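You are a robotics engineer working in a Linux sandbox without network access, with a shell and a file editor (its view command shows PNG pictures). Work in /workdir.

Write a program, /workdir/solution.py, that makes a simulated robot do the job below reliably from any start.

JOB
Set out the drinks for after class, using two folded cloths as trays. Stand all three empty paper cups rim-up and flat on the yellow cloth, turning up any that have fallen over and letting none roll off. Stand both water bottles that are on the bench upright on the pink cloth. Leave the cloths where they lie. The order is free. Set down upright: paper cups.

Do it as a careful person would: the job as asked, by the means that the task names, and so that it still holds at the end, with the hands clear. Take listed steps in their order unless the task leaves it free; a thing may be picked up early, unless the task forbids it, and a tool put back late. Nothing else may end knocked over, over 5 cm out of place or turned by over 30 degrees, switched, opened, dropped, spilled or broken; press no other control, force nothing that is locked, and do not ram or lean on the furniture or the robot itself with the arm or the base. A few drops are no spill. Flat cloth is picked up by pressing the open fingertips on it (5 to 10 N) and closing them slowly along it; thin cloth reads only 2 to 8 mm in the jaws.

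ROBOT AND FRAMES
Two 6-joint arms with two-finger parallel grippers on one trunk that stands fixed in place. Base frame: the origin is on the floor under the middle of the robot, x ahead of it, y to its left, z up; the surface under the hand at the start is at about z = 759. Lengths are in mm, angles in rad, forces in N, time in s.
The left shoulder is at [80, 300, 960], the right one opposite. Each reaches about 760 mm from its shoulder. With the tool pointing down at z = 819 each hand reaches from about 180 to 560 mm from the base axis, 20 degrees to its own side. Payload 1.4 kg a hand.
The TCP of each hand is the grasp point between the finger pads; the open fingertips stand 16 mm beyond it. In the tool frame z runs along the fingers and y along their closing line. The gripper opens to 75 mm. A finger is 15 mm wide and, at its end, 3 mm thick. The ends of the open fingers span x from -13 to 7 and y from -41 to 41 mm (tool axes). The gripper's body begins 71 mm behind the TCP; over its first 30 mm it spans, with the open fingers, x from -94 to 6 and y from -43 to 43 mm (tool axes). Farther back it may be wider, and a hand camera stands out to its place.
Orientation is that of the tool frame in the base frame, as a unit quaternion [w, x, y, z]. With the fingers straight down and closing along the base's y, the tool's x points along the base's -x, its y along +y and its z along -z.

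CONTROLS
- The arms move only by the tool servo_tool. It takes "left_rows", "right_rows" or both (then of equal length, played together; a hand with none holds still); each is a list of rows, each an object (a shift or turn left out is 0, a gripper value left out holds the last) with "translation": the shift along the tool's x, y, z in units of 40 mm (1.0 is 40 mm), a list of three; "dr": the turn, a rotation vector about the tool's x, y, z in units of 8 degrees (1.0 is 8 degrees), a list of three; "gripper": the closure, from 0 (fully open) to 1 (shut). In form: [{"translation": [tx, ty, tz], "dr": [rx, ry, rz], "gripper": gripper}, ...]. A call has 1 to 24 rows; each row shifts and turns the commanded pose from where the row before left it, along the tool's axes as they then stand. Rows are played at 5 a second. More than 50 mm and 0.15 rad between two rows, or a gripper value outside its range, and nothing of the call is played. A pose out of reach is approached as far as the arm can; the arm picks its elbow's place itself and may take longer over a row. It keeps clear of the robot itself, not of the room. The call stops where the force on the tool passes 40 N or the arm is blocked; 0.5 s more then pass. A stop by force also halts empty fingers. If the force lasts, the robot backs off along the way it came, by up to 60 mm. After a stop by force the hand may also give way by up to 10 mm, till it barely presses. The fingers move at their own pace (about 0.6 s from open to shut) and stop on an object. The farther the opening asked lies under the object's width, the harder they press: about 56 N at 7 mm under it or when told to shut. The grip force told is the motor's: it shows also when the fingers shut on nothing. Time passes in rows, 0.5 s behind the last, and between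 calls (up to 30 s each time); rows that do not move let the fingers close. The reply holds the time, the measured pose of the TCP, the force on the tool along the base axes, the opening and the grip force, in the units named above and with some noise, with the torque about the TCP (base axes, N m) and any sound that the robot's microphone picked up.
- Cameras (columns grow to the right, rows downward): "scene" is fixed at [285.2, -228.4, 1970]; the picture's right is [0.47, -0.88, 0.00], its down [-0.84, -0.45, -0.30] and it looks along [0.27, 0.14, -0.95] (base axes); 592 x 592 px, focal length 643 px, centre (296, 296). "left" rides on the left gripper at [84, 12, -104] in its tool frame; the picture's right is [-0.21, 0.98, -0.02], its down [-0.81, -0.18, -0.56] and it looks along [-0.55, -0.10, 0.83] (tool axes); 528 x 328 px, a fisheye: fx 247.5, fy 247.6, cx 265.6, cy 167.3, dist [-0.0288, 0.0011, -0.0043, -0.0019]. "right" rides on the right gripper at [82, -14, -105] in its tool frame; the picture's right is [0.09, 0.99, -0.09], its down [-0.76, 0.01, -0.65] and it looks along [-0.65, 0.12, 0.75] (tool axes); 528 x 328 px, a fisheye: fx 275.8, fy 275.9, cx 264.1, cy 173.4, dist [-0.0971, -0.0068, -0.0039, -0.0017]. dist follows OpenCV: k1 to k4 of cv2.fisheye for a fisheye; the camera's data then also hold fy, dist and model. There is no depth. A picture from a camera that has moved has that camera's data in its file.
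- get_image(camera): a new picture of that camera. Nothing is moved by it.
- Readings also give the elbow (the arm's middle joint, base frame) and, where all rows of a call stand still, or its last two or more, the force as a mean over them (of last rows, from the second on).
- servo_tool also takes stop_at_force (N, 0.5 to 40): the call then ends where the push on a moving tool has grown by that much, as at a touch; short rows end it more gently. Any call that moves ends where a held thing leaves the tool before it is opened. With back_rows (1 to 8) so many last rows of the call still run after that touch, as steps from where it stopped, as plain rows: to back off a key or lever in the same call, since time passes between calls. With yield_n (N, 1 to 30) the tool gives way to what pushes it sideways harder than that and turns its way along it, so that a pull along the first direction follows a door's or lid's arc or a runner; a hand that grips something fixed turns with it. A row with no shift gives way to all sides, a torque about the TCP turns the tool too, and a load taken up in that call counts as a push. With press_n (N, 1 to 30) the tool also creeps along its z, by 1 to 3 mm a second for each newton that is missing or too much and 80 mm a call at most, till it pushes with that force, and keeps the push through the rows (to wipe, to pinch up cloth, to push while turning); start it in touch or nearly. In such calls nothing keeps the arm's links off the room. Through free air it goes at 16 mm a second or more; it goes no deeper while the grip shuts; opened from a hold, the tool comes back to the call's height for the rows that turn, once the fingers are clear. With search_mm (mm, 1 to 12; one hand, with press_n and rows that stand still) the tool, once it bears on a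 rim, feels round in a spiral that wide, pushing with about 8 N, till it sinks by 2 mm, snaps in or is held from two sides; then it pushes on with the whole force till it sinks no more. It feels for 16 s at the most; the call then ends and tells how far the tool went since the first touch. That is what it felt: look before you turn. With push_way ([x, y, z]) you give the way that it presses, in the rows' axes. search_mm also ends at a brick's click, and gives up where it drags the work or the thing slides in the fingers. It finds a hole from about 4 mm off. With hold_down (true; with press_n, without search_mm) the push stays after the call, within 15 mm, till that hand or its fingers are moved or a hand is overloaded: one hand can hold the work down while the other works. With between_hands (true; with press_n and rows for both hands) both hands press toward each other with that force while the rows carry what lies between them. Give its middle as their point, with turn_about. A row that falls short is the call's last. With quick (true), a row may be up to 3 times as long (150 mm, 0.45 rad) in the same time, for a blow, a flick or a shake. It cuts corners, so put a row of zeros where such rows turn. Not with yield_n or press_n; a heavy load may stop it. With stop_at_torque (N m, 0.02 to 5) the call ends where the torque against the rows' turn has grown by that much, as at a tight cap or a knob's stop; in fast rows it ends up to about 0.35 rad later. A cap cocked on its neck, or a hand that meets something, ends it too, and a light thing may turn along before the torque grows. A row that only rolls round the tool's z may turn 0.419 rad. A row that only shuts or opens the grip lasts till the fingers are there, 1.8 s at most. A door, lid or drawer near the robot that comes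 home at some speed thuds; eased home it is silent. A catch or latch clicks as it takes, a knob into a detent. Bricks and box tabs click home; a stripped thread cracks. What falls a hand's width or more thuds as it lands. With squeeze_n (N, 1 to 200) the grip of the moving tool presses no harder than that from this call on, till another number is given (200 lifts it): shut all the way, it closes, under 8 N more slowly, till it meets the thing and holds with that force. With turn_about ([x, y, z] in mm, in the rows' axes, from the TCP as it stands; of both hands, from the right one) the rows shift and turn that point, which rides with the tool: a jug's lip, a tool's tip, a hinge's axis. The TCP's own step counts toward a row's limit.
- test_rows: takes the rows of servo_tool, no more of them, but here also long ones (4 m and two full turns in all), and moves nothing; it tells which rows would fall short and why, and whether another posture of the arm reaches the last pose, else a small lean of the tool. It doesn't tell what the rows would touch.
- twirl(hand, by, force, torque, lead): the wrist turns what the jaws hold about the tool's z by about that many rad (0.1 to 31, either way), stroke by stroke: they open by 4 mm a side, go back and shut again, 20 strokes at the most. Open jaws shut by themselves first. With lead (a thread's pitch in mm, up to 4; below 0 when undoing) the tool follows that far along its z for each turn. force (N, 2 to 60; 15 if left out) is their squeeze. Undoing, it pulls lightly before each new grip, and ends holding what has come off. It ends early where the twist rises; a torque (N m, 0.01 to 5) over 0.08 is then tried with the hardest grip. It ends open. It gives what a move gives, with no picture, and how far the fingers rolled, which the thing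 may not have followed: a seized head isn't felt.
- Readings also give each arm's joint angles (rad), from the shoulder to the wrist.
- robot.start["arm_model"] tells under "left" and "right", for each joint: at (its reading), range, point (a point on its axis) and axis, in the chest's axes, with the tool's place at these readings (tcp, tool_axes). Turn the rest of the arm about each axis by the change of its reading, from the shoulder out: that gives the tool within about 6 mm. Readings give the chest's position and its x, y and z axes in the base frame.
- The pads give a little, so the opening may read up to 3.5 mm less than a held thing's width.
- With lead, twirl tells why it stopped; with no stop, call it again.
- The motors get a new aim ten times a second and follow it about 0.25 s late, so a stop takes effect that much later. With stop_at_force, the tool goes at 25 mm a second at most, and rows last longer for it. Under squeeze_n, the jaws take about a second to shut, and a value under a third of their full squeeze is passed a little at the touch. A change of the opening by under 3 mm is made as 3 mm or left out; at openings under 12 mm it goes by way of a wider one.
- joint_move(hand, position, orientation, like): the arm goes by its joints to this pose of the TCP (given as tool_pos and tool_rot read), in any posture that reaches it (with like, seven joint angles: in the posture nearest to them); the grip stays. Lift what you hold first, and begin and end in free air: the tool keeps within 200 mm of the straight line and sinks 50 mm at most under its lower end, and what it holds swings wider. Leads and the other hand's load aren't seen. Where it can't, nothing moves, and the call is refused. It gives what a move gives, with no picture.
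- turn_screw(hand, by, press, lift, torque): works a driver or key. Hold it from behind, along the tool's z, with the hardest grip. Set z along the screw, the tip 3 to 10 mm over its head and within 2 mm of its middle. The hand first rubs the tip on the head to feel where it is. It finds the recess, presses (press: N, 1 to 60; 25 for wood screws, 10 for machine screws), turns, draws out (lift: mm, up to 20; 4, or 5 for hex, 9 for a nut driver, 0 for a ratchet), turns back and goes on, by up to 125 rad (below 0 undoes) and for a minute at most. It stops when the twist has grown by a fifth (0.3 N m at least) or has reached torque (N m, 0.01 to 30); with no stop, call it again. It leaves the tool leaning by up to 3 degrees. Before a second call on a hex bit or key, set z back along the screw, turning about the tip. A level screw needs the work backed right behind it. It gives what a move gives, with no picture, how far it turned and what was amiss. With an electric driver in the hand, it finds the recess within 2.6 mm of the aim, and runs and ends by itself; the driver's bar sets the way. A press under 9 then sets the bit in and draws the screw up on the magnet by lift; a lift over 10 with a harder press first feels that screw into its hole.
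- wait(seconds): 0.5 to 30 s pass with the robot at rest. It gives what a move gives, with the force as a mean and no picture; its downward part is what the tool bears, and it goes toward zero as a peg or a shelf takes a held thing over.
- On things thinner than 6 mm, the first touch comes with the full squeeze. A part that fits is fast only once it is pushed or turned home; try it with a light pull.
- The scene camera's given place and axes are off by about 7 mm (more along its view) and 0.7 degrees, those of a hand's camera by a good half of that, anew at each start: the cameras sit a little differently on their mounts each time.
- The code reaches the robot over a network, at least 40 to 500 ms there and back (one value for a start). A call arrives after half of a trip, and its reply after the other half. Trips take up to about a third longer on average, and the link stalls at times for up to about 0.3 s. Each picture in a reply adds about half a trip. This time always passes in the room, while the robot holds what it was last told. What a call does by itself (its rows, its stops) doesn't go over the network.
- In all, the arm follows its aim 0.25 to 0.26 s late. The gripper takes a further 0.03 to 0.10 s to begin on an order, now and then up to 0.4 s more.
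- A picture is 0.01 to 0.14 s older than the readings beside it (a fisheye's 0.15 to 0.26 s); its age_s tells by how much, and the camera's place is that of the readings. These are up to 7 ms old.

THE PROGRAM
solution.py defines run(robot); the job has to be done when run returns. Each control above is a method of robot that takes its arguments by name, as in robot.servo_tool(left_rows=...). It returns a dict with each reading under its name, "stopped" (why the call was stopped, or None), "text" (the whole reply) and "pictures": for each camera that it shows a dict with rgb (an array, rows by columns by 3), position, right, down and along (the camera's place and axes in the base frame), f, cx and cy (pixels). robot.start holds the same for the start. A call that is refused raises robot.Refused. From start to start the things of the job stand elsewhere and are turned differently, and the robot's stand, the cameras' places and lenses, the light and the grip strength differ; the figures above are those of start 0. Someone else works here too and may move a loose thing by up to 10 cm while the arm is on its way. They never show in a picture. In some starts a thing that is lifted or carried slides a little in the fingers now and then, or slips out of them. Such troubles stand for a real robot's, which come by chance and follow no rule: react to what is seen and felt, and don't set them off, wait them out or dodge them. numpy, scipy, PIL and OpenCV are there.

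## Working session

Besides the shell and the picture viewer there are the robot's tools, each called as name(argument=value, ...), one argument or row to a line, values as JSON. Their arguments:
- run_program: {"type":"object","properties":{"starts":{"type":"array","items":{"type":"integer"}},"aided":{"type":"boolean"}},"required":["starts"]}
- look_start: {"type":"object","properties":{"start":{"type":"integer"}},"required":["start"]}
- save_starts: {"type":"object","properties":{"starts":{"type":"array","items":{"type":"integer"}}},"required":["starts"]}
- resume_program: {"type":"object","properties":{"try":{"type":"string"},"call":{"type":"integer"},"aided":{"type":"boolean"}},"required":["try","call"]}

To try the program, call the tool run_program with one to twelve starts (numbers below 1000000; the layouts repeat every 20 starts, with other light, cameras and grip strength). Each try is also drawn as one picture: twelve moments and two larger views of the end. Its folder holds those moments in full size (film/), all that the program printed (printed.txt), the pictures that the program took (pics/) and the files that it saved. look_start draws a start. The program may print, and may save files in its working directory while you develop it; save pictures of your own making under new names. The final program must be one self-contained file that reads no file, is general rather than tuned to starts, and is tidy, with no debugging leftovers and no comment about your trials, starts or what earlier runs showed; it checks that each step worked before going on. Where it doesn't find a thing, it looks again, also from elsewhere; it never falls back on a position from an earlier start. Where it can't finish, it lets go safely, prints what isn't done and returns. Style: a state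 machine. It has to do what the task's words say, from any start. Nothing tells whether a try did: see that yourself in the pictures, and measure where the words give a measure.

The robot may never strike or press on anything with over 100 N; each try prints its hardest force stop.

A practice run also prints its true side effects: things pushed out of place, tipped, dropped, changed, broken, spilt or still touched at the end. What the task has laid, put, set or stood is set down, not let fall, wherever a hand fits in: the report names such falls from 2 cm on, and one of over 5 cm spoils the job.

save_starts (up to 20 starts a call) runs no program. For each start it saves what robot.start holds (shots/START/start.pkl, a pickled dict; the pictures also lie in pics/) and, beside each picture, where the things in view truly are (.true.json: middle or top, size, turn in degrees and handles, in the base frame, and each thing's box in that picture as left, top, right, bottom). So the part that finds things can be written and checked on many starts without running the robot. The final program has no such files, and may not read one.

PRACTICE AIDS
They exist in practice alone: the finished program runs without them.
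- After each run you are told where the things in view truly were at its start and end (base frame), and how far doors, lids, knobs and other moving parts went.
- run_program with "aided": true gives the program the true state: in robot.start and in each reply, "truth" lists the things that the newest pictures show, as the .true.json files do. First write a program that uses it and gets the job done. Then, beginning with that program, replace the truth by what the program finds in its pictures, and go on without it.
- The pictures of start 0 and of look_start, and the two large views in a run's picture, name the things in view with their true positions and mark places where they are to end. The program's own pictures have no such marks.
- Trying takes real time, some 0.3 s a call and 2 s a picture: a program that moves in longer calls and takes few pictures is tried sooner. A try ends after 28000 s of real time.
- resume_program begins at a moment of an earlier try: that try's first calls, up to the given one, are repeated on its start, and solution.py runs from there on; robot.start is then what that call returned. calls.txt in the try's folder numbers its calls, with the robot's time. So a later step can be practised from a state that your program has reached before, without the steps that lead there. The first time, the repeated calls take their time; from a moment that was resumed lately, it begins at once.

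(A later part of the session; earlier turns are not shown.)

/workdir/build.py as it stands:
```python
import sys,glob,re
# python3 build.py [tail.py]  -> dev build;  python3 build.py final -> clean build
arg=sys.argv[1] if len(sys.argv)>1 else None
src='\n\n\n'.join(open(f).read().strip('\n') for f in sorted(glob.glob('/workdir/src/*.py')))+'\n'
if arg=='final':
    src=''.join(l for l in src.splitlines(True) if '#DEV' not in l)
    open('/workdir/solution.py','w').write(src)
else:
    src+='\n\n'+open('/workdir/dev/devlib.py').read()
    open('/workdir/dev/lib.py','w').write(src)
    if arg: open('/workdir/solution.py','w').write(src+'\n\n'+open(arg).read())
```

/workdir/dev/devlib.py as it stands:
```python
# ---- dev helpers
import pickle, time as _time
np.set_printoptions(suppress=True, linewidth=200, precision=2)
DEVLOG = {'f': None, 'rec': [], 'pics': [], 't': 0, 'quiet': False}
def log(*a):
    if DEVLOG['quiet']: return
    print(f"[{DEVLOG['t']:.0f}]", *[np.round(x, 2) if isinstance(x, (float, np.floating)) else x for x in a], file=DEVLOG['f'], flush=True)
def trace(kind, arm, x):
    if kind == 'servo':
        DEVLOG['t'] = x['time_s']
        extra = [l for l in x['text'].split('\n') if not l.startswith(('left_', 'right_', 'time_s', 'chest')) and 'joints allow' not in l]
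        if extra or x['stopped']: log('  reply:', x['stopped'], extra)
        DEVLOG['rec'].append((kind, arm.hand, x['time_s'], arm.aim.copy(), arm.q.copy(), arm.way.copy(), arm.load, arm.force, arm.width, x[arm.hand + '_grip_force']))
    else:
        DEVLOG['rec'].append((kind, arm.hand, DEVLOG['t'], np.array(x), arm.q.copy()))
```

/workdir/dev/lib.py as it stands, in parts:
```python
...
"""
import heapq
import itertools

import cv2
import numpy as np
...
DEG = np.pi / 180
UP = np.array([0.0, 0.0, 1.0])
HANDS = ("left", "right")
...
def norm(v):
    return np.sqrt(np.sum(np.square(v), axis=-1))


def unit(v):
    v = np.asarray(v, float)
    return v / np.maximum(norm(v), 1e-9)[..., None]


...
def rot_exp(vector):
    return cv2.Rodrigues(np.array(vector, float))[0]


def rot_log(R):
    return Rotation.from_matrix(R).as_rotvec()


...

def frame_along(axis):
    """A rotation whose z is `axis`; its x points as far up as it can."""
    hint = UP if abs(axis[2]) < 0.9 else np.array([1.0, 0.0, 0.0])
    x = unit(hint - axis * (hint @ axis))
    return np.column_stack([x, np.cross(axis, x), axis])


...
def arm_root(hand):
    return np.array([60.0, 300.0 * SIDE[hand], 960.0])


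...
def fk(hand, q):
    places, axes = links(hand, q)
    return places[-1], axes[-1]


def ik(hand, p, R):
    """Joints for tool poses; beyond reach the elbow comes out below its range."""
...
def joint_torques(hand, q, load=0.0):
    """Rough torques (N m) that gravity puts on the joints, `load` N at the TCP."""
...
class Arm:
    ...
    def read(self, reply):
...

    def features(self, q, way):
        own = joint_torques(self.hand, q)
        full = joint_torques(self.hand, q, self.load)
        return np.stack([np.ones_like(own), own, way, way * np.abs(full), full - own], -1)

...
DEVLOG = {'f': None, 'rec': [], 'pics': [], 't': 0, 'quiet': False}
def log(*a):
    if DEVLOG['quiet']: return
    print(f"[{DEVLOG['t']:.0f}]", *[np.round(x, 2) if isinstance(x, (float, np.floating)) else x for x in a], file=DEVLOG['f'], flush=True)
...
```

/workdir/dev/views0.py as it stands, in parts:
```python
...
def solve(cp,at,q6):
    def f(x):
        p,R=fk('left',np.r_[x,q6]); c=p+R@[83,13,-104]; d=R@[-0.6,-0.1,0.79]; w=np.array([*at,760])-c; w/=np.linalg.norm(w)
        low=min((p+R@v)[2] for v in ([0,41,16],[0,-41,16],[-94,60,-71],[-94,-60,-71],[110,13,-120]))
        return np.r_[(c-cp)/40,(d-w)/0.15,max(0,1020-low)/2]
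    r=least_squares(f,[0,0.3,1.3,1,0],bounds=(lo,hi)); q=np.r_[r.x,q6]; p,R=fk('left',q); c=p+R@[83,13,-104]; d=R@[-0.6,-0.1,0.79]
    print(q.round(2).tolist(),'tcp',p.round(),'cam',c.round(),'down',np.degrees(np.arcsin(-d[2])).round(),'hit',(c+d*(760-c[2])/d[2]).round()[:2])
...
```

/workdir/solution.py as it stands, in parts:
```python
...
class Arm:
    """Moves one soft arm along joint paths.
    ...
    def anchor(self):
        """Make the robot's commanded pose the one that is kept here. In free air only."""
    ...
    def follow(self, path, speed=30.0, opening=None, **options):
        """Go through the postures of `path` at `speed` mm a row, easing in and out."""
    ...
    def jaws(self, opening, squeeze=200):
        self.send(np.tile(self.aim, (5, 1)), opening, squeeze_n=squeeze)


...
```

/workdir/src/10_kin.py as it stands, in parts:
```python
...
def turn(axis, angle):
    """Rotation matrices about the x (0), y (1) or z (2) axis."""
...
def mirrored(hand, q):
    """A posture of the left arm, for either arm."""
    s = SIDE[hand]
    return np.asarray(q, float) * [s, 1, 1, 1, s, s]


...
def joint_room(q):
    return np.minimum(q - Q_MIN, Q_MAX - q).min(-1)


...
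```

View /workdir/my/a.png

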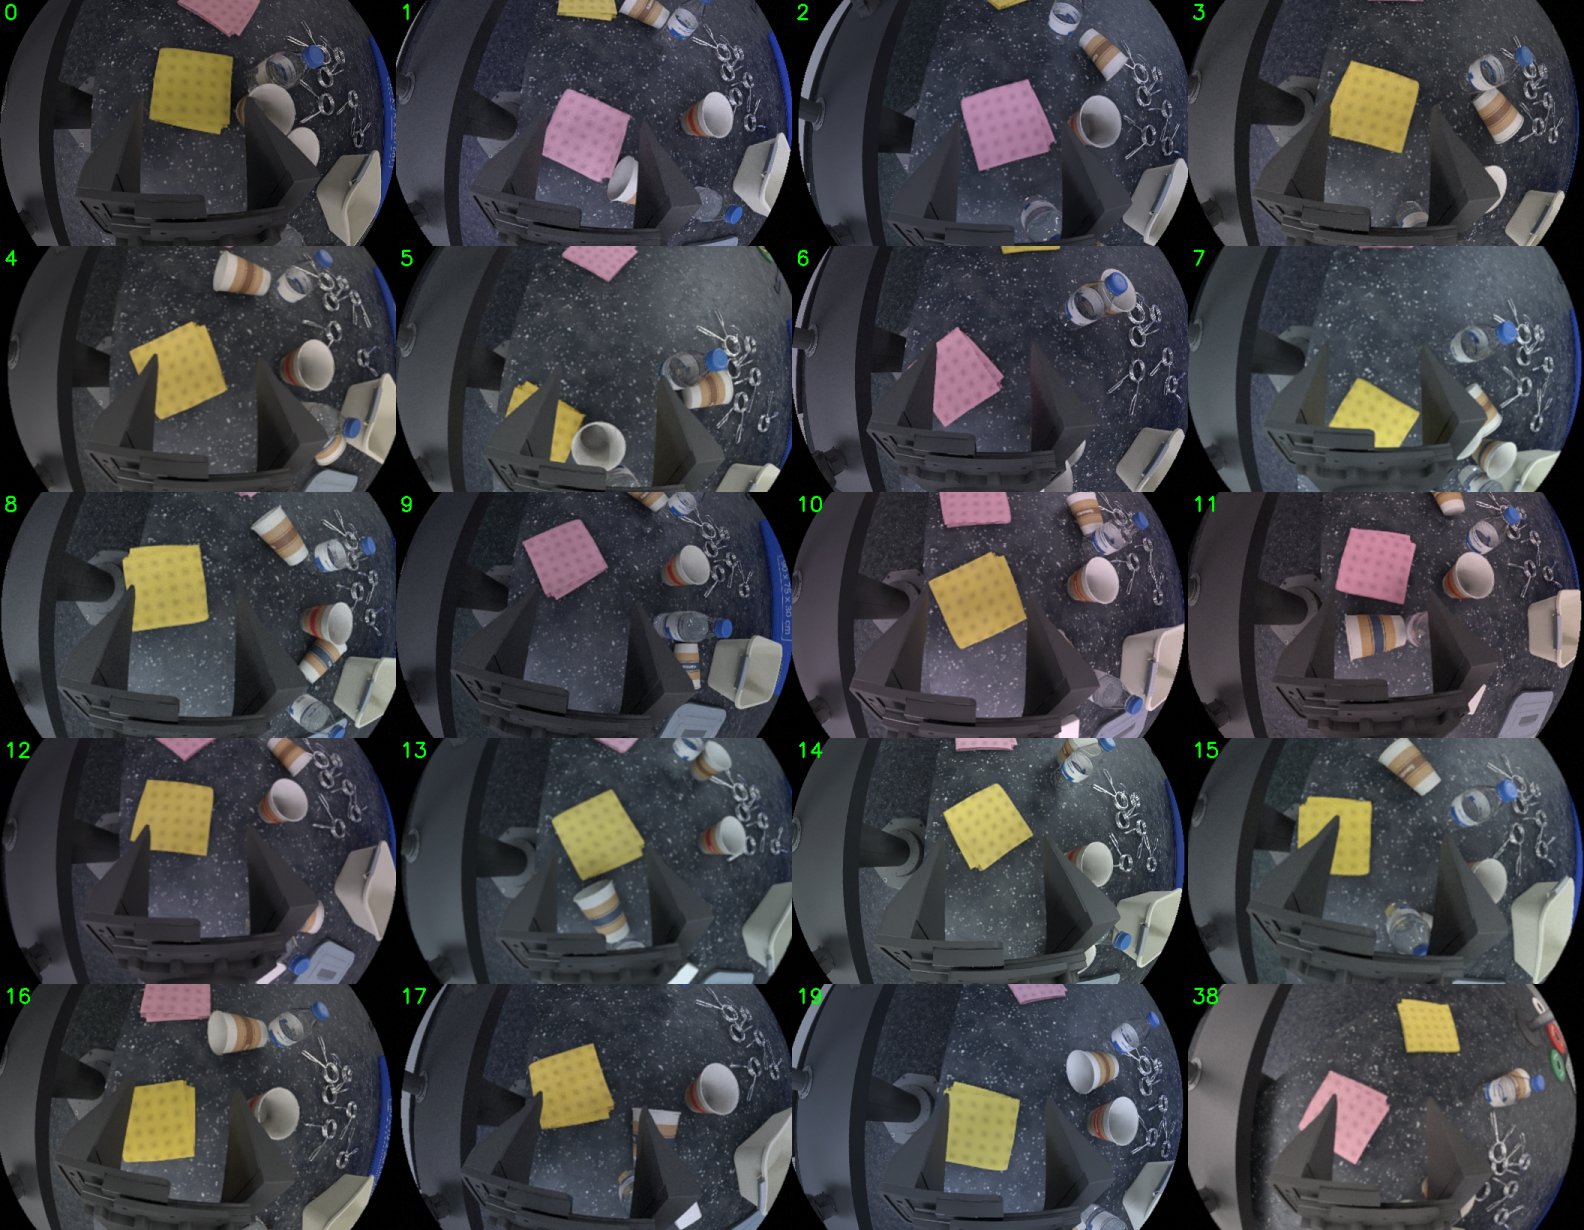

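```bash
cd /workdir && python3 - <<'E'
s=open('src/10_kin.py').read()
s=s.replace('import heapq\nimport itertools\n','import heapq\nimport itertools\nfrom collections import namedtuple\n')
s=s.replace('''    return cv2.Rodrigues(np.array(vector, float))[0]''','''    return Rotation.from_rotvec(np.array(vector, float)).as_matrix()''')
s=s.replace('''def frame_along(axis):''','''def apply(R, v):
    return (R @ np.asarray(v, float)[..., None])[..., 0]


def frame_along(axis):''')
s+='''

Stance = namedtuple("Stance", "q play load width")


class ArmModel:
    """Where an arm truly is, given its readings. Its errors are found by sight."""

    # Usual value and spread of each error, angles in degrees.
    USUAL, SPREAD = np.hstack([
        np.array([[0, 0, 0, 0, 0, 0], [1.2, 1.2, 1.2, 3, 2.5, 2.5]]) * DEG,       # joint zeros
        np.array([[0, .07, .13, .2, .4, .4], [0, .04, .06, .15, .3, .3]]) * DEG,  # bend per N m
        np.array([[0, 0, 0, 0, 0, 0], [0, .04, .06, .15, .25, .3]]) * DEG,        # more by payload
        np.array([[-.1, -.03, -.03, 0, 0, 0], [.1, .05, .05, .1, .1, .2]]) * DEG,  # play by way
        np.array([[0, 0, 0, 0, .05, 0], [0, 0, 0, .15, .15, .15]]) * DEG,         # play by weight
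        np.array([[0, 0, 0], [5, 5, 5]]),                                         # root shift
        np.array([[0, -.7, 0], [.7, .7, .3]]) * DEG,                              # root tilt
        np.array([[0, 0, 0], [5, 4, 6]]),                                         # camera shift
        np.array([[0, 0, 0], [.4, .4, .4]]) * DEG])                               # camera tilt

    def __init__(self, hand):
        self.hand = hand
        self.state = np.zeros(len(self.SPREAD))      # the errors, in spreads
        self.doubt = np.eye(len(self.SPREAD))

    def errors(self, state=None):
        values = self.USUAL + self.SPREAD * (self.state if state is None else state)
        return np.split(values, [6, 12, 18, 24, 30, 33, 36, 39], axis=-1)

    def joint_errors(self, q, play, load, state=None):
        zero, bend, more, by_way, by_weight = self.errors(state)[:5]
        own = joint_torques(self.hand, q)
        full = joint_torques(self.hand, q, load) if load else own
        return (zero + bend * full + more * (full - own) + by_way * play
                + by_weight * np.tanh(full / 0.05))

    def links(self, q, load=0.0, play=0.0, state=None):
        """True places of the joints and the TCP, and the tool's true axes."""
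        places, axes = links(self.hand, q + self.joint_errors(q, play, load, state))
        shift, tilt = self.errors(state)[5:7]
        root, T = arm_root(self.hand), rot_exp(tilt)
        return [root + shift + apply(T, p - root) for p in places], T @ axes[-1]

    def pose(self, q, load=0.0, play=0.0, state=None):
        places, R = self.links(q, load, play, state)
        return places[-1], R

    def joints(self, p, R, load=0.0):
        """The readings at which the tool truly has these poses."""
        shift, tilt = self.errors()[5:7]
        root, T = arm_root(self.hand), rot_exp(tilt)
        true = ik(self.hand, root + (p - root - shift) @ T, T.T @ R)
        return true - self.joint_errors(true - self.errors()[0], 0.0, load)

    def camera(self, stance, mount, state=None):
        p, R = self.pose(stance.q, stance.load, stance.play, state)
        shift, tilt = self.errors(state)[7:]
        return p + apply(R, mount[0] + shift), R @ rot_exp(tilt) @ mount[1]

    def camera_slopes(self, stance, mount):
        """How the camera shifts and turns with each error."""
        p, R = self.camera(stance, mount)
        ps, Rs = self.camera(stance, mount, self.state + 1e-3 * np.eye(len(self.state)))
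        return np.hstack([ps - p, rot_log(Rs @ R.T)]).T / 1e-3
'''
open('src/10_kin.py','w').write(s)
s=open('src/20_arm.py').read()
s=s.replace('''    def features(self, q, way):''','''    def stance(self):
        return Stance(self.q.copy(), self.play.copy(), self.load, self.width)

    def features(self, q, way):''')
open('src/20_arm.py','w').write(s)
E
cat > src/30_view.py <<'E'
# ----------------------------------------------------------------- pictures

class View:
    """One picture, with its lens, its place and the arms as they stood."""

    def __init__(self, camera, picture, stances):
        self.camera, self.stances = camera, stances
        self.rgb = np.ascontiguousarray(picture["rgb"], np.uint8)
        self.size = np.array(self.rgb.shape[1::-1])
        self.f = np.array([picture["f"], picture.get("fy", picture["f"])], float)
        self.dist = picture.get("dist")
        self.c = np.array([picture["cx"], picture["cy"]]) - (0.5 if self.dist is None else 0.0)
        self.p = np.array(picture["position"], float)
        self.R = Rotation.from_matrix(
            np.column_stack([picture["right"], picture["down"], picture["along"]])).as_matrix()
        if camera in HANDS:
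            p, R = fk(camera, stances[camera].q)
            self.mount = R.T @ (self.p - p), R.T @ self.R
        self.grey = cv2.cvtColor(self.rgb, cv2.COLOR_RGB2GRAY)
        smooth = cv2.medianBlur(self.rgb, 11).astype(int)
        self.plain = ((smooth.max(2) < 135) & (smooth.max(2) > 12) & (np.ptp(smooth, axis=2) < 45)).astype(np.uint8)

    def bent(self, angle):
        k, t = self.dist, angle * angle
        return angle * (1 + t * (k[0] + t * (k[1] + t * (k[2] + t * k[3]))))

    def project(self, points):
        v = (points - self.p) @ self.R
        if self.dist is None:
            return v[..., :2] / np.maximum(v[..., 2:], 1.0) * self.f + self.c
        r = np.maximum(np.hypot(v[..., 0], v[..., 1]), 1e-9)
        angle = np.arctan2(r, v[..., 2])
        out = self.bent(np.minimum(angle, 1.25)) + 3 * np.maximum(angle - 1.25, 0)
        return v[..., :2] * (out / r)[..., None] * self.f + self.c

    def rays(self, uv):
        m = (uv - self.c) / self.f
        if self.dist is None:
            return unit(np.concatenate([m, np.ones_like(m[..., :1])], -1)) @ self.R.T
        table = np.linspace(0, 1.25, 400)
        angle = np.interp(norm(m), self.bent(table), table)[..., None]
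        return np.concatenate([unit(m) * np.sin(angle), np.cos(angle)], -1) @ self.R.T

    def on_level(self, uv, z):
        """Where the rays through these pixels come down to height z."""
        d = self.rays(uv)
        return self.p + d * ((z - self.p[2]) / np.minimum(d[..., 2:], -1e-3))

    def move(self, twist):
        self.p, self.R = self.p + twist[:3], rot_exp(twist[3:]) @ self.R
E
cat > src/40_bench.py <<'E'
# ------------------------------------------------------------------- bench

class Bench:
    """The bench top as a map of its speckles, on which pictures are located."""

    CORNER, CELL, SHAPE = np.array([200.0, -756.0]), 1.5, (1008, 536)
    PATCH = 20                                           # half a patch, in cells
    JITTER = np.array([0.35] * 3 + [0.07 * DEG] * 3)     # what no arm model explains

    def __init__(self, models, z):
        self.models, self.z = models, z
        self.speckles = self.known = None

    def from_above(self, view):
        """The speckles of a picture laid on the map, and where they are sharp."""
        rows, columns = (np.arange(n // 8) * 8 + 3.5 for n in self.SHAPE)
        xy = self.CORNER + self.CELL * np.stack(np.meshgrid(columns, rows), -1)
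        points = np.dstack([xy, np.full(xy.shape[:2], self.z)])
        coarse = norm(points - view.p) ** 2 / (view.f[0] * max(view.p[2] - self.z, 1))
        maps = cv2.resize(np.dstack([view.project(points), coarse]).astype(np.float32),
                          self.SHAPE[::-1])
        grey = cv2.remap(view.grey, maps[..., :2], None, cv2.INTER_LINEAR)
        valid = cv2.remap(view.plain, maps[..., :2], None, cv2.INTER_NEAREST)
        valid[maps[..., 2] > (4.0 if view.camera in HANDS else 9.0)] = 0
        valid = cv2.erode(valid, np.ones((7, 7), np.uint8))
        ground = cv2.medianBlur(grey, 15).astype(np.float32)
        speckles = np.clip((grey - ground) / (ground + 20), -0.1, 1.0) * valid
        return cv2.GaussianBlur(speckles, (0, 0), 0.9), valid

    def match(self, first, second, reach, most=70):
        """Places of patches on one map, and where they are found on another."""
        (a, a_valid), (b, b_valid), w = first, second, self.PATCH
        step = np.s_[w + reach:-w - reach - 1:16]
        both = cv2.blur((a_valid & b_valid) * np.uint8(255), (2 * w, 2 * w))[step, step]
        spots = np.argwhere(both > 190) * 16 + w + reach
        found = []
        for y, x in spots[np.random.RandomState(0).permutation(len(spots))[:most]]:
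            patch = a[y - w:y + w + 1, x - w:x + w + 1]
            if patch.std() < 0.012:
                continue
            m = w + reach
            fit = cv2.matchTemplate(b[y - m:y + m + 1, x - m:x + m + 1], patch,
                                    cv2.TM_CCOEFF_NORMED)
            _, best, _, (i, j) = cv2.minMaxLoc(fit)
            if best > 0.45 and 0 < i < 2 * reach and 0 < j < 2 * reach:
                found.append([x, y, x + i - reach + vertex(*fit[j, i - 1:i + 2]),
                              y + j - reach + vertex(*fit[j - 1:j + 2, i])])
        found = np.reshape(found, (-1, 2, 2)) * self.CELL + self.CORNER
        if len(found) >= 8 and reach > 4:
            _, agree = cv2.findHomography(found[:, 0], found[:, 1], cv2.RANSAC, 2.5)
            found = found[agree[:, 0] > 0]
        found = np.concatenate([found, np.full((len(found), 2, 1), self.z)], -1)
        return (found[:, 0], found[:, 1]) if len(found) >= 8 else None

    def footprints(self, view, uv):
        """Where pixels lie on the bench, and how that changes as the camera shifts and turns."""
        at = view.on_level(uv, self.z)
        ray = at - view.p
        slide = np.eye(3)[:2] - (ray[:, :2] / ray[:, 2:])[:, :, None] * UP
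        return at[:, :2], np.concatenate([slide, np.cross(ray[:, None], slide)], -1)

    def calibrate(self, views):
        """Find the arms' errors and the bench's height from overlapping pictures."""
        jitter, guess = np.zeros((len(views), 6)), self.z
        self.place(views, jitter)
        for reach, partners, most in ((36, 4, 90), (12, 5, 60), (3, 9, 60)):
            maps = [self.from_above(view) for view in views]
            cover = np.array([valid[::8, ::8].ravel() for _, valid in maps], np.float32)
            overlap = cover @ cover.T
            np.fill_diagonal(overlap, 0)
            pairs = set()
            for i, view in enumerate(views):
                order = np.argsort(-overlap[i])
                across = [j for j in order if views[j].camera != view.camera]
                pairs |= {(min(i, j), max(i, j)) for j in [*order[:partners], *across[:1]]}
            ties = []
            for i, j in sorted(pairs):
                found = self.match(maps[i], maps[j], reach, most)
                if found:
                    ties.append((i, j, views[i].project(found[0]), views[j].project(found[1])))
            misses = self.adjust(views, ties, jitter, guess, reach * self.CELL / 3)
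            log('bundle', reach, len(pairs), len(ties), np.percentile(misses, [50, 90, 100]), self.z)  #DEV
        tied = {k for tie, miss in zip(ties, misses) if miss < 1.0 for k in tie[:2]}
        self.draw([views[k] for k in sorted(tied)])
        self.jit = jitter  #DEV
        return len(tied) / len(views)

    def place(self, views, jitter):
        for view, own in zip(views, jitter):
            view.p, view.R = self.models[view.camera].camera(view.stances[view.camera], view.mount)
            view.move(own * self.JITTER)

    def adjust(self, views, ties, jitter, guess, slack):
        """Gauss-Newton over both arms' errors, each picture's jitter and the height."""
        n, m = len(ArmModel.SPREAD), 6 * len(views)
        block = {"left": np.s_[:n], "right": np.s_[n:2 * n]}
        misses = []
        for scale in np.geomspace(slack, 0.7, 7):
            slopes = np.zeros((m, 2 * n + m + 1))
            slopes[:, 2 * n:-1] = np.diag(np.tile(self.JITTER, len(views)))
            slopes[2::6, -1] = -15.0
            for k, view in enumerate(views):
                slopes[6 * k:6 * k + 6, block[view.camera]] = self.models[
                    view.camera].camera_slopes(view.stances[view.camera], view.mount)
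            H, g, misses = np.zeros((m, m)), np.zeros(m), []
            for i, j, uv_i, uv_j in ties:
                (a, A), (b, B) = self.footprints(views[i], uv_i), self.footprints(views[j], uv_j)
                misses.append(np.median(norm(a - b)))
                weight = 1 / np.sqrt(1 + (norm(a - b) / scale) ** 2) ** 2
                J = (np.concatenate([A, -B], -1) * weight[:, None, None]).reshape(-1, 12)
                both = np.r_[6 * i:6 * i + 6, 6 * j:6 * j + 6]
                H[np.ix_(both, both)] += J.T @ J
                g[both] += J.T @ ((a - b) * weight[:, None]).ravel()
            state = np.r_[self.models["left"].state, self.models["right"].state,
                          jitter.ravel(), (self.z - guess) / 15]
            state -= np.linalg.solve(slopes.T @ H @ slopes + np.eye(len(state)),
                                     slopes.T @ g + state)
            for hand, model in self.models.items():
                seen = slopes[:, block[hand]] / np.tile(self.JITTER, len(views))[:, None]
                model.state = state[block[hand]]
                model.doubt = np.linalg.inv(np.eye(n) + seen.T @ seen)
            jitter[:], self.z = state[2 * n:-1].reshape(-1, 6), guess + 15 * state[-1]
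            self.place(views, jitter)
        return misses

    def draw(self, views):
        total, count = np.zeros(self.SHAPE, np.float32), np.zeros(self.SHAPE, np.float32)
        for view in views:
            speckles, valid = self.from_above(view)
            total += speckles
            count += valid
        self.speckles, self.known = total / np.maximum(count, 1), (count > 1).astype(np.uint8)


def vertex(before, peak, after):
    """Offset of the top of a parabola through three samples."""
    return 0.5 * (before - after) / np.minimum(before - 2 * peak + after, -1e-9)
E
cat > dev/cal1.py <<'E'
import sys,glob,time; sys.path.insert(0,'/workdir/dev')
from lib import *
def runs(): return sorted(glob.glob('/workdir/runs/00[789]_start*'),key=lambda s:int(s.split('start')[1]))
def load(d):
    P,_=pickle.load(open(d+'/survey.pkl','rb')); V=[]; truth={}
    for e in P:
        v=View(e['cam'],e['pic'],{h:Stance(s[0],s[1],s[3],s[2]) for h,s in e['state'].items()}); v.tag=e['tag']; V.append(v)
        for t in e['truth'] or []:
            c=t.get('centre',t.get('top'))
            if c is not None: truth[(t['name'],round(c[0]/30),round(c[1]/30))]=t
    return V,list(truth.values())
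if __name__=='__main__':
    for d in runs():
        if len(sys.argv)>1 and d.split('start')[1] not in sys.argv[1:]: continue
        V,truth=load(d); t0=time.time(); DEVLOG['quiet']=len(sys.argv)==1
        M={h:ArmModel(h) for h in HANDS}; B=Bench(M,759.)
        S=[v for v in V if v.camera in HANDS and v.tag not in (10,'near')]
        ok=B.calibrate(S)
        tz=[t['foot_top_z'][0] for t in truth if t['name']=='water bottle']
        print(d.split('/')[-1],'%.1fs'%(time.time()-t0),round(ok,2),'z',round(B.z,1),tz[:1],'jit',B.jit.std(0),np.abs(B.jit).max().round(1),'state',[np.abs(m.state).max().round(1) for m in M.values()])
        pickle.dump((M,B,V,truth),open(d+'/cal.pkl','wb'))
E
python3 build.py && python3 dev/cal1.py 1 38
```

```text
[0] bundle 36 85 84 [0.53 0.88 1.18] 761.47
[0] bundle 12 98 98 [0.24 0.34 0.54] 761.79
[0] bundle 3 143 143 [0.24 0.34 0.74] 761.89
008_start1 8.3s 1.0 z 761.9 [761.0] jit [0.69 0.48 1.15 0.58 0.93 0.72] 4.2 state [np.float64(1.4), np.float64(0.8)]
[0] bundle 36 90 89 [0.48 1.23 1.74] 764.58
[0] bundle 12 104 104 [0.23 0.39 0.64] 763.82
[0] bundle 3 153 153 [0.24 0.4  0.74] 764.06
007_start38 7.9s 1.0 z 764.1 [761.0] jit [1.13 1.27 0.62 1.08 1.34 1.34] 5.5 state [np.float64(1.8), np.float64(1.9)]
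```

```bash
cd /workdir && python3 dev/cal1.py && python3 - <<'E'
import sys; sys.path.insert(0,'dev')
from cal1 import *
J=[];St=[]
for d in runs():
    M,B,V,t=pickle.load(open(d+'/cal.pkl','rb')); J.append(B.jit); St.append([M[h].state for h in HANDS])
S=[v for v in V if v.camera in HANDS and v.tag not in (10,'near')]
J=np.array(J)
for k,v in enumerate(S): print(v.camera,v.tag,J[:,k].mean(0),J[:,k].std(0))
St=np.array(St)
for h in (0,1):
    for a,b in zip(np.split(St[:,h].mean(0),[6,12,18,24,30,33,36,39]),np.split(St[:,h].std(0),[6,12,18,24,30,33,36,39])): print(a,b)
E
```

```text
007_start0 7.9s 1.0 z 761.8 [758.0] jit [0.81 0.66 0.81 0.59 0.63 0.76] 2.5 state [np.float64(1.9), np.float64(1.0)]
008_start1 8.1s 1.0 z 761.9 [761.0] jit [0.69 0.48 1.15 0.58 0.93 0.72] 4.2 state [np.float64(1.4), np.float64(0.8)]
008_start2 8.7s 1.0 z 758.6 [756.0] jit [0.36 0.4  0.45 0.31 0.26 0.46] 1.2 state [np.float64(0.7), np.float64(0.7)]
009_start3 9.1s 1.0 z 770.4 [769.0] jit [0.39 0.47 0.39 0.46 0.31 0.46] 1.2 state [np.float64(1.1), np.float64(1.1)]
008_start4 8.2s 1.0 z 768.9 [768.0] jit [0.5  0.46 0.59 0.22 0.55 0.42] 1.9 state [np.float64(1.3), np.float64(0.9)]
008_start5 9.1s 1.0 z 753.7 [753.0] jit [0.55 0.49 0.43 0.36 0.39 0.36] 1.8 state [np.float64(1.2), np.float64(1.8)]
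008_start6 9.5s 1.0 z 763.3 [760.0] jit [0.57 0.43 0.92 0.97 0.49 1.01] 3.4 state [np.float64(1.0), np.float64(2.1)]
008_start7 9.4s 1.0 z 762.4 [759.0] jit [0.92 0.6  0.89 1.23 1.36 1.27] 3.6 state [np.float64(1.3), np.float64(1.7)]
008_start8 8.6s 1.0 z 761.4 [758.0] jit [0.47 0.38 0.51 0.35 0.39 0.65] 1.6 state [np.float64(1.5), np.float64(1.1)]
008_start9 9.0s 1.0 z 754.3 [753.0] jit [0.35 0.41 0.47 0.3  0.33 0.58] 1.4 state [np.float64(1.5), np.float64(0.9)]
009_start10 8.6s 1.0 z 772.6 [770.0] jit [0.56 0.43 0.55 0.32 0.56 0.51] 1.6 state [np.float64(1.0), np.float64(1.7)]
008_start11 8.1s 1.0 z 754.2 [751.0] jit [0.44 0.38 0.55 0.42 0.33 0.65] 2.0 state [np.float64(1.3), np.float64(1.0)]
009_start12 7.9s 1.0 z 760.5 [757.0] jit [0.34 0.39 0.33 0.33 0.23 0.57] 1.0 state [np.float64(0.8), np.float64(1.3)]
008_start13 7.5s 1.0 z 771.1 [769.0] jit [0.34 0.46 0.36 0.45 0.38 0.61] 1.5 state [np.float64(1.4), np.float64(1.8)]
008_start14 7.6s 1.0 z 756.4 [755.0] jit [0.41 0.3  0.43 0.38 0.38 0.62] 1.6 state [np.float64(1.0), np.float64(1.5)]
008_start15 7.2s 1.0 z 762.2 [759.0] jit [0.58 0.52 0.68 0.5  0.67 0.74] 2.2 state [np.float64(1.1), np.float64(1.3)]
009_start16 7.5s 1.0 z 765.6 [763.0] jit [0.43 0.32 0.47 0.44 0.34 0.7 ] 1.7 state [np.float64(1.2), np.float64(1.5)]
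009_start17 6.9s 1.0 z 759.5 [757.0] jit [0.55 0.54 0.5  0.39 0.26 0.56] 1.8 state [np.float64(1.4), np.float64(3.0)]
009_start19 7.1s 1.0 z 770.2 [767.0] jit [0.51 0.7  0.69 0.38 0.32 0.53] 2.2 state [np.float64(0.9), np.float64(1.2)]
007_start38 7.5s 1.0 z 764.1 [761.0] jit [1.13 1.27 0.62 1.08 1.34 1.34] 5.5 state [np.float64(1.8), np.float64(1.9)]
left start [-0.31 -0.29 -0.08 -0.11  0.21 -0.18] [0.26 0.71 0.59 0.28 0.53 0.88]
right start [-0.53 -0.84 -0.21 -0.4   0.11 -0.41] [0.29 0.72 0.44 0.37 0.44 0.76]
left 0 [-0.02 -0.05  0.3   0.1  -0.02 -0.15] [0.37 0.36 0.5  0.37 0.57 0.51]
left 1 [ 0.98 -0.19 -0.44 -0.01 -0.09 -0.28] [0.42 0.47 0.55 0.73 0.51 0.47]
left 2 [-0.15  0.02  0.09  0.32 -0.12 -0.03] [0.42 0.5  0.5  0.34 0.32 0.6 ]
left 3 [-0.46  0.05 -0.45  0.16  0.19  0.48] [1.14 1.09 1.04 0.94 1.32 1.16]
left 4 [ 0.34  0.19 -0.07 -0.19 -0.12 -0.24] [0.36 0.5  0.48 0.5  0.28 0.48]
left 5 [-0.19 -0.02 -0.25 -0.05  0.31 -0.32] [0.31 0.26 0.37 0.45 0.42 0.23]
left 6 [-0.22 -0.08 -0.29 -0.51  0.32  0.06] [0.35 0.25 0.35 0.47 0.41 0.78]
left 7 [ 0.11  0.33  0.37  0.42 -0.03 -0.07] [0.29 0.3  0.39 0.53 0.4  0.47]
left 8 [-0.01 -0.54  0.51  0.44 -0.12 -0.75] [0.33 0.24 0.35 0.29 0.3  0.4 ]
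left 9 [-0.25  0.42  0.55 -0.21 -0.2   0.26] [0.38 0.41 0.46 0.87 0.78 0.39]
left 11 [ 0.17  0.15 -0.24 -0.58 -0.32  1.1 ] [0.61 0.27 0.52 0.36 0.61 0.79]
right 0 [-0.35  0.07 -0.11  0.11 -0.32  0.85] [0.27 0.26 0.3  0.28 0.46 0.44]
right 1 [ 0.32  0.23  0.1   0.07 -0.36  0.27] [0.33 0.35 0.33 0.62 0.3  0.55]
right 2 [ 0.17 -0.18 -0.56  0.14 -0.09  0.06] [0.3  0.39 0.3  0.38 0.43 0.79]
right 3 [-0.53  0.42 -0.05  0.15  0.35 -0.44] [0.59 0.61 0.38 0.58 0.76 0.67]
right 4 [-0.14 -0.32  0.99 -0.15 -0.06 -0.22] [0.39 0.35 0.47 0.47 0.58 0.38]
right 5 [ 0.71 -0.05 -0.32  0.03  0.07 -0.24] [0.39 0.37 0.54 0.23 0.38 0.32]
right 6 [-0.4   0.23  0.39 -0.03  0.13  0.44] [0.33 0.2  0.3  0.35 0.37 0.35]
right 7 [ 0.4   0.1   0.04 -0.26 -0.01  0.02] [0.34 0.27 0.46 0.34 0.29 0.44]
right 8 [-0.18  0.15 -0.26  0.12 -0.   -0.1 ] [0.48 0.36 0.68 0.38 1.05 0.58]
right 9 [ 0.18  0.25 -0.49 -0.14  0.   -0.16] [0.4  0.4  0.47 0.79 0.49 0.5 ]
right 11 [ 0.35 -0.05  0.48  0.09 -0.47 -0.31] [0.33 0.32 0.45 0.48 0.58 0.48]
[ 0.02  0.26 -0.28  0.13  0.09  0.2 ] [0.44 0.37 0.26 0.67 0.48 0.82]
[ 0.   -0.44 -0.46 -0.3   0.16  0.  ] [0.   0.33 0.23 0.29 0.21 0.  ]
[0. 0. 0. 0. 0. 0.] [0. 0. 0. 0. 0. 0.]
[-0.59 -0.46  0.18  0.12 -0.34 -0.12] [0.12 0.3  0.34 0.28 0.22 0.14]
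[0.   0.   0.   0.73 0.1  0.  ] [0.   0.   0.   0.35 0.24 0.  ]
[ 0.04 -0.14 -0.08] [0.34 0.3  0.18]
[-0.09 -0.48  0.  ] [0.17 0.41 0.11]
[ 0.02 -0.05 -0.16] [0.73 0.58 0.68]
[-0.05 -0.33  0.04] [0.63 0.48 0.18]
[ 0.07  0.29 -0.18  0.11 -0.13  0.1 ] [0.53 0.25 0.3  0.68 0.44 1.07]
[ 0.   -0.63 -0.46 -0.01 -0.19  0.  ] [0.   0.14 0.25 0.48 0.32 0.  ]
[0. 0. 0. 0. 0. 0.] [0. 0. 0. 0. 0. 0.]
[-0.67 -0.12 -0.07  0.03 -0.38 -0.1 ] [0.11 0.42 0.43 0.16 0.27 0.11]
[0.   0.   0.   0.53 0.   0.  ] [0.   0.   0.   0.29 0.22 0.  ]
[-0.04  0.14 -0.  ] [0.34 0.3  0.17]
[ 0.05 -0.51  0.02] [0.18 0.39 0.13]
[-0.31  0.6  -0.13] [0.57 0.64 0.87]
[-0.08 -0.49 -0.12] [0.78 0.62 0.19]
```

```bash
cd /workdir && cat > dev/fing.py <<'E'
import sys; sys.path.insert(0,'/workdir/dev')
from cal1 import *
import copy
def toolview(v,M):
    v=copy.copy(v); m=M[v.camera]; sh,ti=m.errors()[7:]
    v.p=v.mount[0]+sh; v.R=rot_exp(ti)@v.mount[1]; return v
if __name__=='__main__':
  T=[]
  for d in runs():
    M,B,V,t=pickle.load(open(d+'/cal.pkl','rb'))
    for v in V:
        if v.tag!=10: continue
        w=toolview(v,M); row=[]
        for s in (-1,1):
            uv=w.project(np.array([0,37.5*s,16.])); k=5
            A=np.array([[k,0,60-k*uv[0]],[0,k,50-k*uv[1]]])
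            im=cv2.warpAffine(v.rgb[...,::-1],A,(120,150),flags=cv2.INTER_CUBIC)
            cv2.circle(im,(60,50),2,(0,0,255),-1)
            w2=copy.copy(w); w2.p,w2.R=v.mount; u2=A@np.r_[w2.project(np.array([0,37.5*s,16.])),1]; cv2.circle(im,tuple(u2.astype(int).tolist()),2,(0,255,0),-1)
            row.append(im)
        T.append(np.hstack(row))
  T+=[T[0]*0]*2
  cv2.imwrite('/workdir/my/a.png',np.vstack([np.hstack(T[i:i+6]) for i in range(0,42,6)]))
E
python3 dev/fing.py
```

```text
(no output)
```

View /workdir/my/a.png

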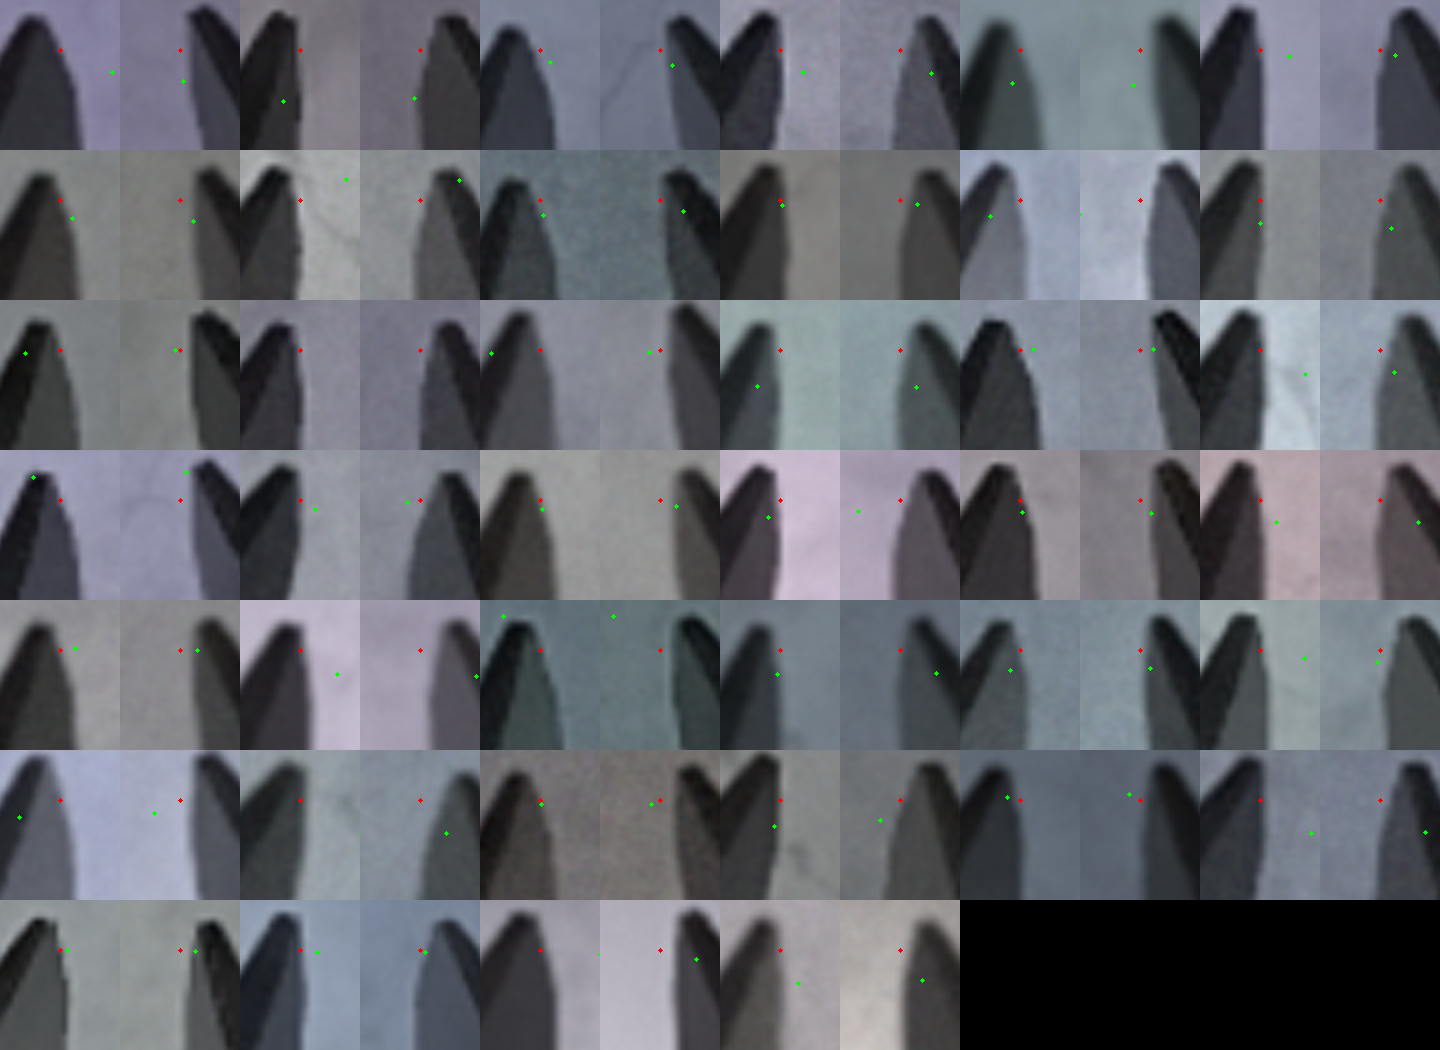

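```bash
cd /workdir && python3 - <<'E'
s=open('src/10_kin.py').read()
s=s.replace('[[0, .07, .13, .2, .4, .4], [0, .04, .06, .15, .3, .3]]','[[0, .04, .09, .18, .4, .4], [0, .03, .05, .12, .2, .3]]')
s=s.replace('[[-.1, -.03, -.03, 0, 0, 0], [.1, .05, .05, .1, .1, .2]]','[[-.16, -.04, -.03, 0, -.04, 0], [.05, .04, .04, .05, .05, .1]]')
s=s.replace('[[0, 0, 0, 0, .05, 0], [0, 0, 0, .15, .15, .15]]','[[0, 0, 0, .12, .06, 0], [0, 0, 0, .08, .08, .15]]')
s=s.replace('[[0, -.7, 0], [.7, .7, .3]]','[[0, -1, 0], [.5, .6, .3]]')
open('src/10_kin.py','w').write(s)
E
cat > dev/tail_grip.py <<'E'
POSES=[[-0.03, 0.22, 1.33, 1.45, 0.03, 0.0],[0.51, 0.33, 1.45, 1.45, -0.74, -0.9],[0.44, 0.12, 1.75, 1.08, -0.72, -1.9],[0.29, 0.88, 0.64, 1.37, -0.8, -1.9],
[-0.16, 0.67, 0.99, 0.89, -0.54, -1.9],[-0.28, 0.38, 1.43, 1.07, -0.71, -1.9],[-0.59, 0.43, 1.03, 1.45, 0.07, 0.0],[-0.8, 0.62, 0.97, 1.45, 0.7, 1.0],
[-0.42, 0.61, 1.11, 0.8, 0.51, 1.9],[0.21, 0.61, 0.77, 1.45, -0.11, 1.5],[0.25, 0.0, 1.54, 1.45, -0.1, 1.0]]
def TR(y,p,r=0): return turn(2,y*DEG)@turn(1,(90+p)*DEG)@turn(2,r*DEG)
def gq():
    qr=ik('right',np.array([490,-80,1100.]),TR(70,5))
    L=[]
    for y,p,rs in((0,0,(-110,-90,-70,-45,-20,0,20,45,70,90,110)),(0,70,(110,90,60,30,0,-30,-60,-90,-110)),(-55,10,(-90,0,90)),(35,0,(90,0,-90))):
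        for r in rs:
            R=TR(y,p,r); L.append(ik('left',np.array([540,140,1170.])+R@[44,0,60],R))
    return qr,L
def run(robot):
    DEVLOG['f']=open('log.txt','w')
    arms={h:Arm(robot,h) for h in HANDS}; P=[]
    def keep(c,pic,tag,truth): P.append(dict(cam=c,tag=tag,pic=pic,state={h:(a.q.copy(),a.play.copy(),a.width,a.load) for h,a in arms.items()},truth=truth))
    def shot(c,tag):
        r=robot.wait(seconds=0.5)
        for a in arms.values(): a.read(r)
        r=robot.get_image(camera=c); keep(c,r['pictures'][c],tag,r.get('truth'))
    for h,a in arms.items():
        p,R=fk(h,a.q); a.follow([ik(h,p+[-15,0,100],R),mirrored(h,POSES[-1])]); a.anchor()
    for h,a in arms.items():
        for i,q in enumerate(POSES):
            q=mirrored(h,q); mid=(a.q+q)/2; mid[1]-=0.08
            a.follow([mid,q],36)
            shot(h,i)
    qr,L=gq(); l,r=arms['left'],arms['right']
    r.follow([qr]); l.follow([[1.3,0,1.54,1.45,0,0]]); shot('right','bg'); l.follow([POSES[-1]])
    for q in L: l.follow([q]); shot('right','grip')
    for w in (30,0):
        l.jaws(w)
        for k in (1,5,9,12,15,18): l.follow([L[k]]); shot('right','grip')
        l.follow([L[5]]); shot('left','own')
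    pickle.dump((P,DEVLOG['rec']),open('survey.pkl','wb'))
E
python3 build.py dev/tail_grip.py && python3 -c "
from solution import *
qr,L=gq(); print(qr,joint_room(qr),joint_room(np.array(L)))"
```

```text
[ 0.18  0.15  1.86 -0.27  1.04 -0.15] 0.41411206313357485 [ 0.08  0.43  0.78  1.05  1.05  1.05  1.05  1.05  0.78  0.43  0.08 -0.25 -0.25 -0.25 -0.25 -0.25 -0.25 -0.25 -0.25 -0.25  0.6   0.68  0.26  0.33  0.33  0.33]
```

run_program(
  starts=[1],
  aided=true,
)

```text
start 1: the program ran to its end; ended at 336 s after 200 calls; force stops 0; side effects: none; picture: runs/010_start1/film.png
truly, at the start (base frame, mm): paper cup middle [545.0, 320.0, 800.0], turned 73.0 degrees; folded cleaning cloth middle [384.0, 350.0, 770.0]; paper cup middle [567.0, -121.0, 800.0], turned 76.0 degrees; paper cup middle [694.0, 39.0, 819.0], turned 77.0 degrees; water bottle middle [627.0, 261.0, 867.0], turned 13.0 degrees; folded cleaning cloth middle [438.0, -28.0, 770.0]; water bottle middle [681.0, -143.0, 867.0], turned -138.0 degrees; chalk block middle [626.0, -353.0, 781.0], turned 0.0 degrees; lid middle [681.0, -143.0, 971.0], turned -138.0 degrees; plate post middle [644.0, 759.0, 846.0], turned -43.0 degrees
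truly, at the end (base frame, mm): paper cup middle [545.0, 320.0, 800.0], turned 73.0 degrees; folded cleaning cloth middle [384.0, 350.0, 770.0]; paper cup middle [567.0, -121.0, 800.0], turned 76.0 degrees; paper cup middle [694.0, 39.0, 819.0], turned 77.0 degrees; water bottle middle [627.0, 261.0, 867.0], turned 13.0 degrees; folded cleaning cloth middle [438.0, -28.0, 770.0]; water bottle middle [681.0, -143.0, 867.0], turned -138.0 degrees; lid middle [627.0, 261.0, 971.0], turned 13.0 degrees; lid middle [681.0, -143.0, 971.0], turned -138.0 degrees; cream box front latch middle [880.0, -44.0, 913.0], turned to 30.0 degrees (shut 0.0, open 100.0); silver collar handle middle [801.0, 285.0, 783.0], turned to -0.0 degrees (shut 0.0, open 42.0); spring collar middle [795.0, 305.0, 778.0], turned 143.0 degrees; chalk block middle [626.0, -353.0, 781.0], turned 0.0 degrees
truly, parts that move: silver collar handle turns from 0 (shut) to 42 (open) degrees: -0 at the start, -0 to -0 on the way, -0 at the end; silver collar handle turns from 0 (shut) to 42 (open) degrees: -0 at the start, -0 to -0 on the way, -0 at the end; silver collar handle turns from 0 (shut) to 42 (open) degrees: 0 at the start, 0 to 0 on the way, 0 at the end; silver collar handle turns from 0 (shut) to 42 (open) degrees: -0 at the start, -0 to -0 on the way, -0 at the end; cream box front latch turns from 0 (shut) to 100 (open) degrees: 30 at the start, 30 to 30 on the way, 30 at the end; silver collar handle turns from 0 (shut) to 42 (open) degrees: -0 at the start, -0 to -0 on the way, -0 at the end; grey lid handle slides from 0 (shut) to 12 (open) mm: -0 at the start, -0 to -0 on the way, -0 at the end
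```

```bash
cd /workdir && cat runs/010_start1/log.txt | head; cat > dev/grip1.py <<'E'
import sys; sys.path.insert(0,'/workdir/dev')
from cal1 import *
V,truth=load('runs/010_start1'); M={h:ArmModel(h) for h in HANDS}; B=Bench(M,759.)
B.calibrate([v for v in V if isinstance(v.tag,int)]); print(B.jit.std(0),np.abs(B.jit).max())
G=[v for v in V if not isinstance(v.tag,int)]
for v in G: v.p,v.R=M[v.camera].camera(v.stances[v.camera],v.mount)
pickle.dump((M,B,V),open('runs/010_start1/cal.pkl','wb'))
T=[]
for v in G:
    im=v.rgb[...,::-1].copy(); s=v.stances['left']; p,R=M['left'].pose(s.q,0,s.play)
    for y in (-s.width/2,0,s.width/2): cv2.circle(im,tuple(v.project(p+R@[0,y,16]).astype(int).tolist()),2,(0,0,255),-1)
    T.append(cv2.resize(im,None,fx=.5,fy=.5,interpolation=cv2.INTER_AREA))
T+=[T[0]*0]*6
cv2.imwrite('my/a.png',np.vstack([np.hstack(T[i:i+6]) for i in range(0,42,6)]))
E
python3 dev/grip1.py
```

```text
[0] bundle 36 76 76 [0.48 0.84 1.13] 761.4
[0] bundle 12 85 85 [0.24 0.32 0.48] 761.83
[0] bundle 3 125 125 [0.24 0.33 0.48] 761.72
[0.78 0.46 1.07 0.55 0.66 0.68] 4.089101360295459
```

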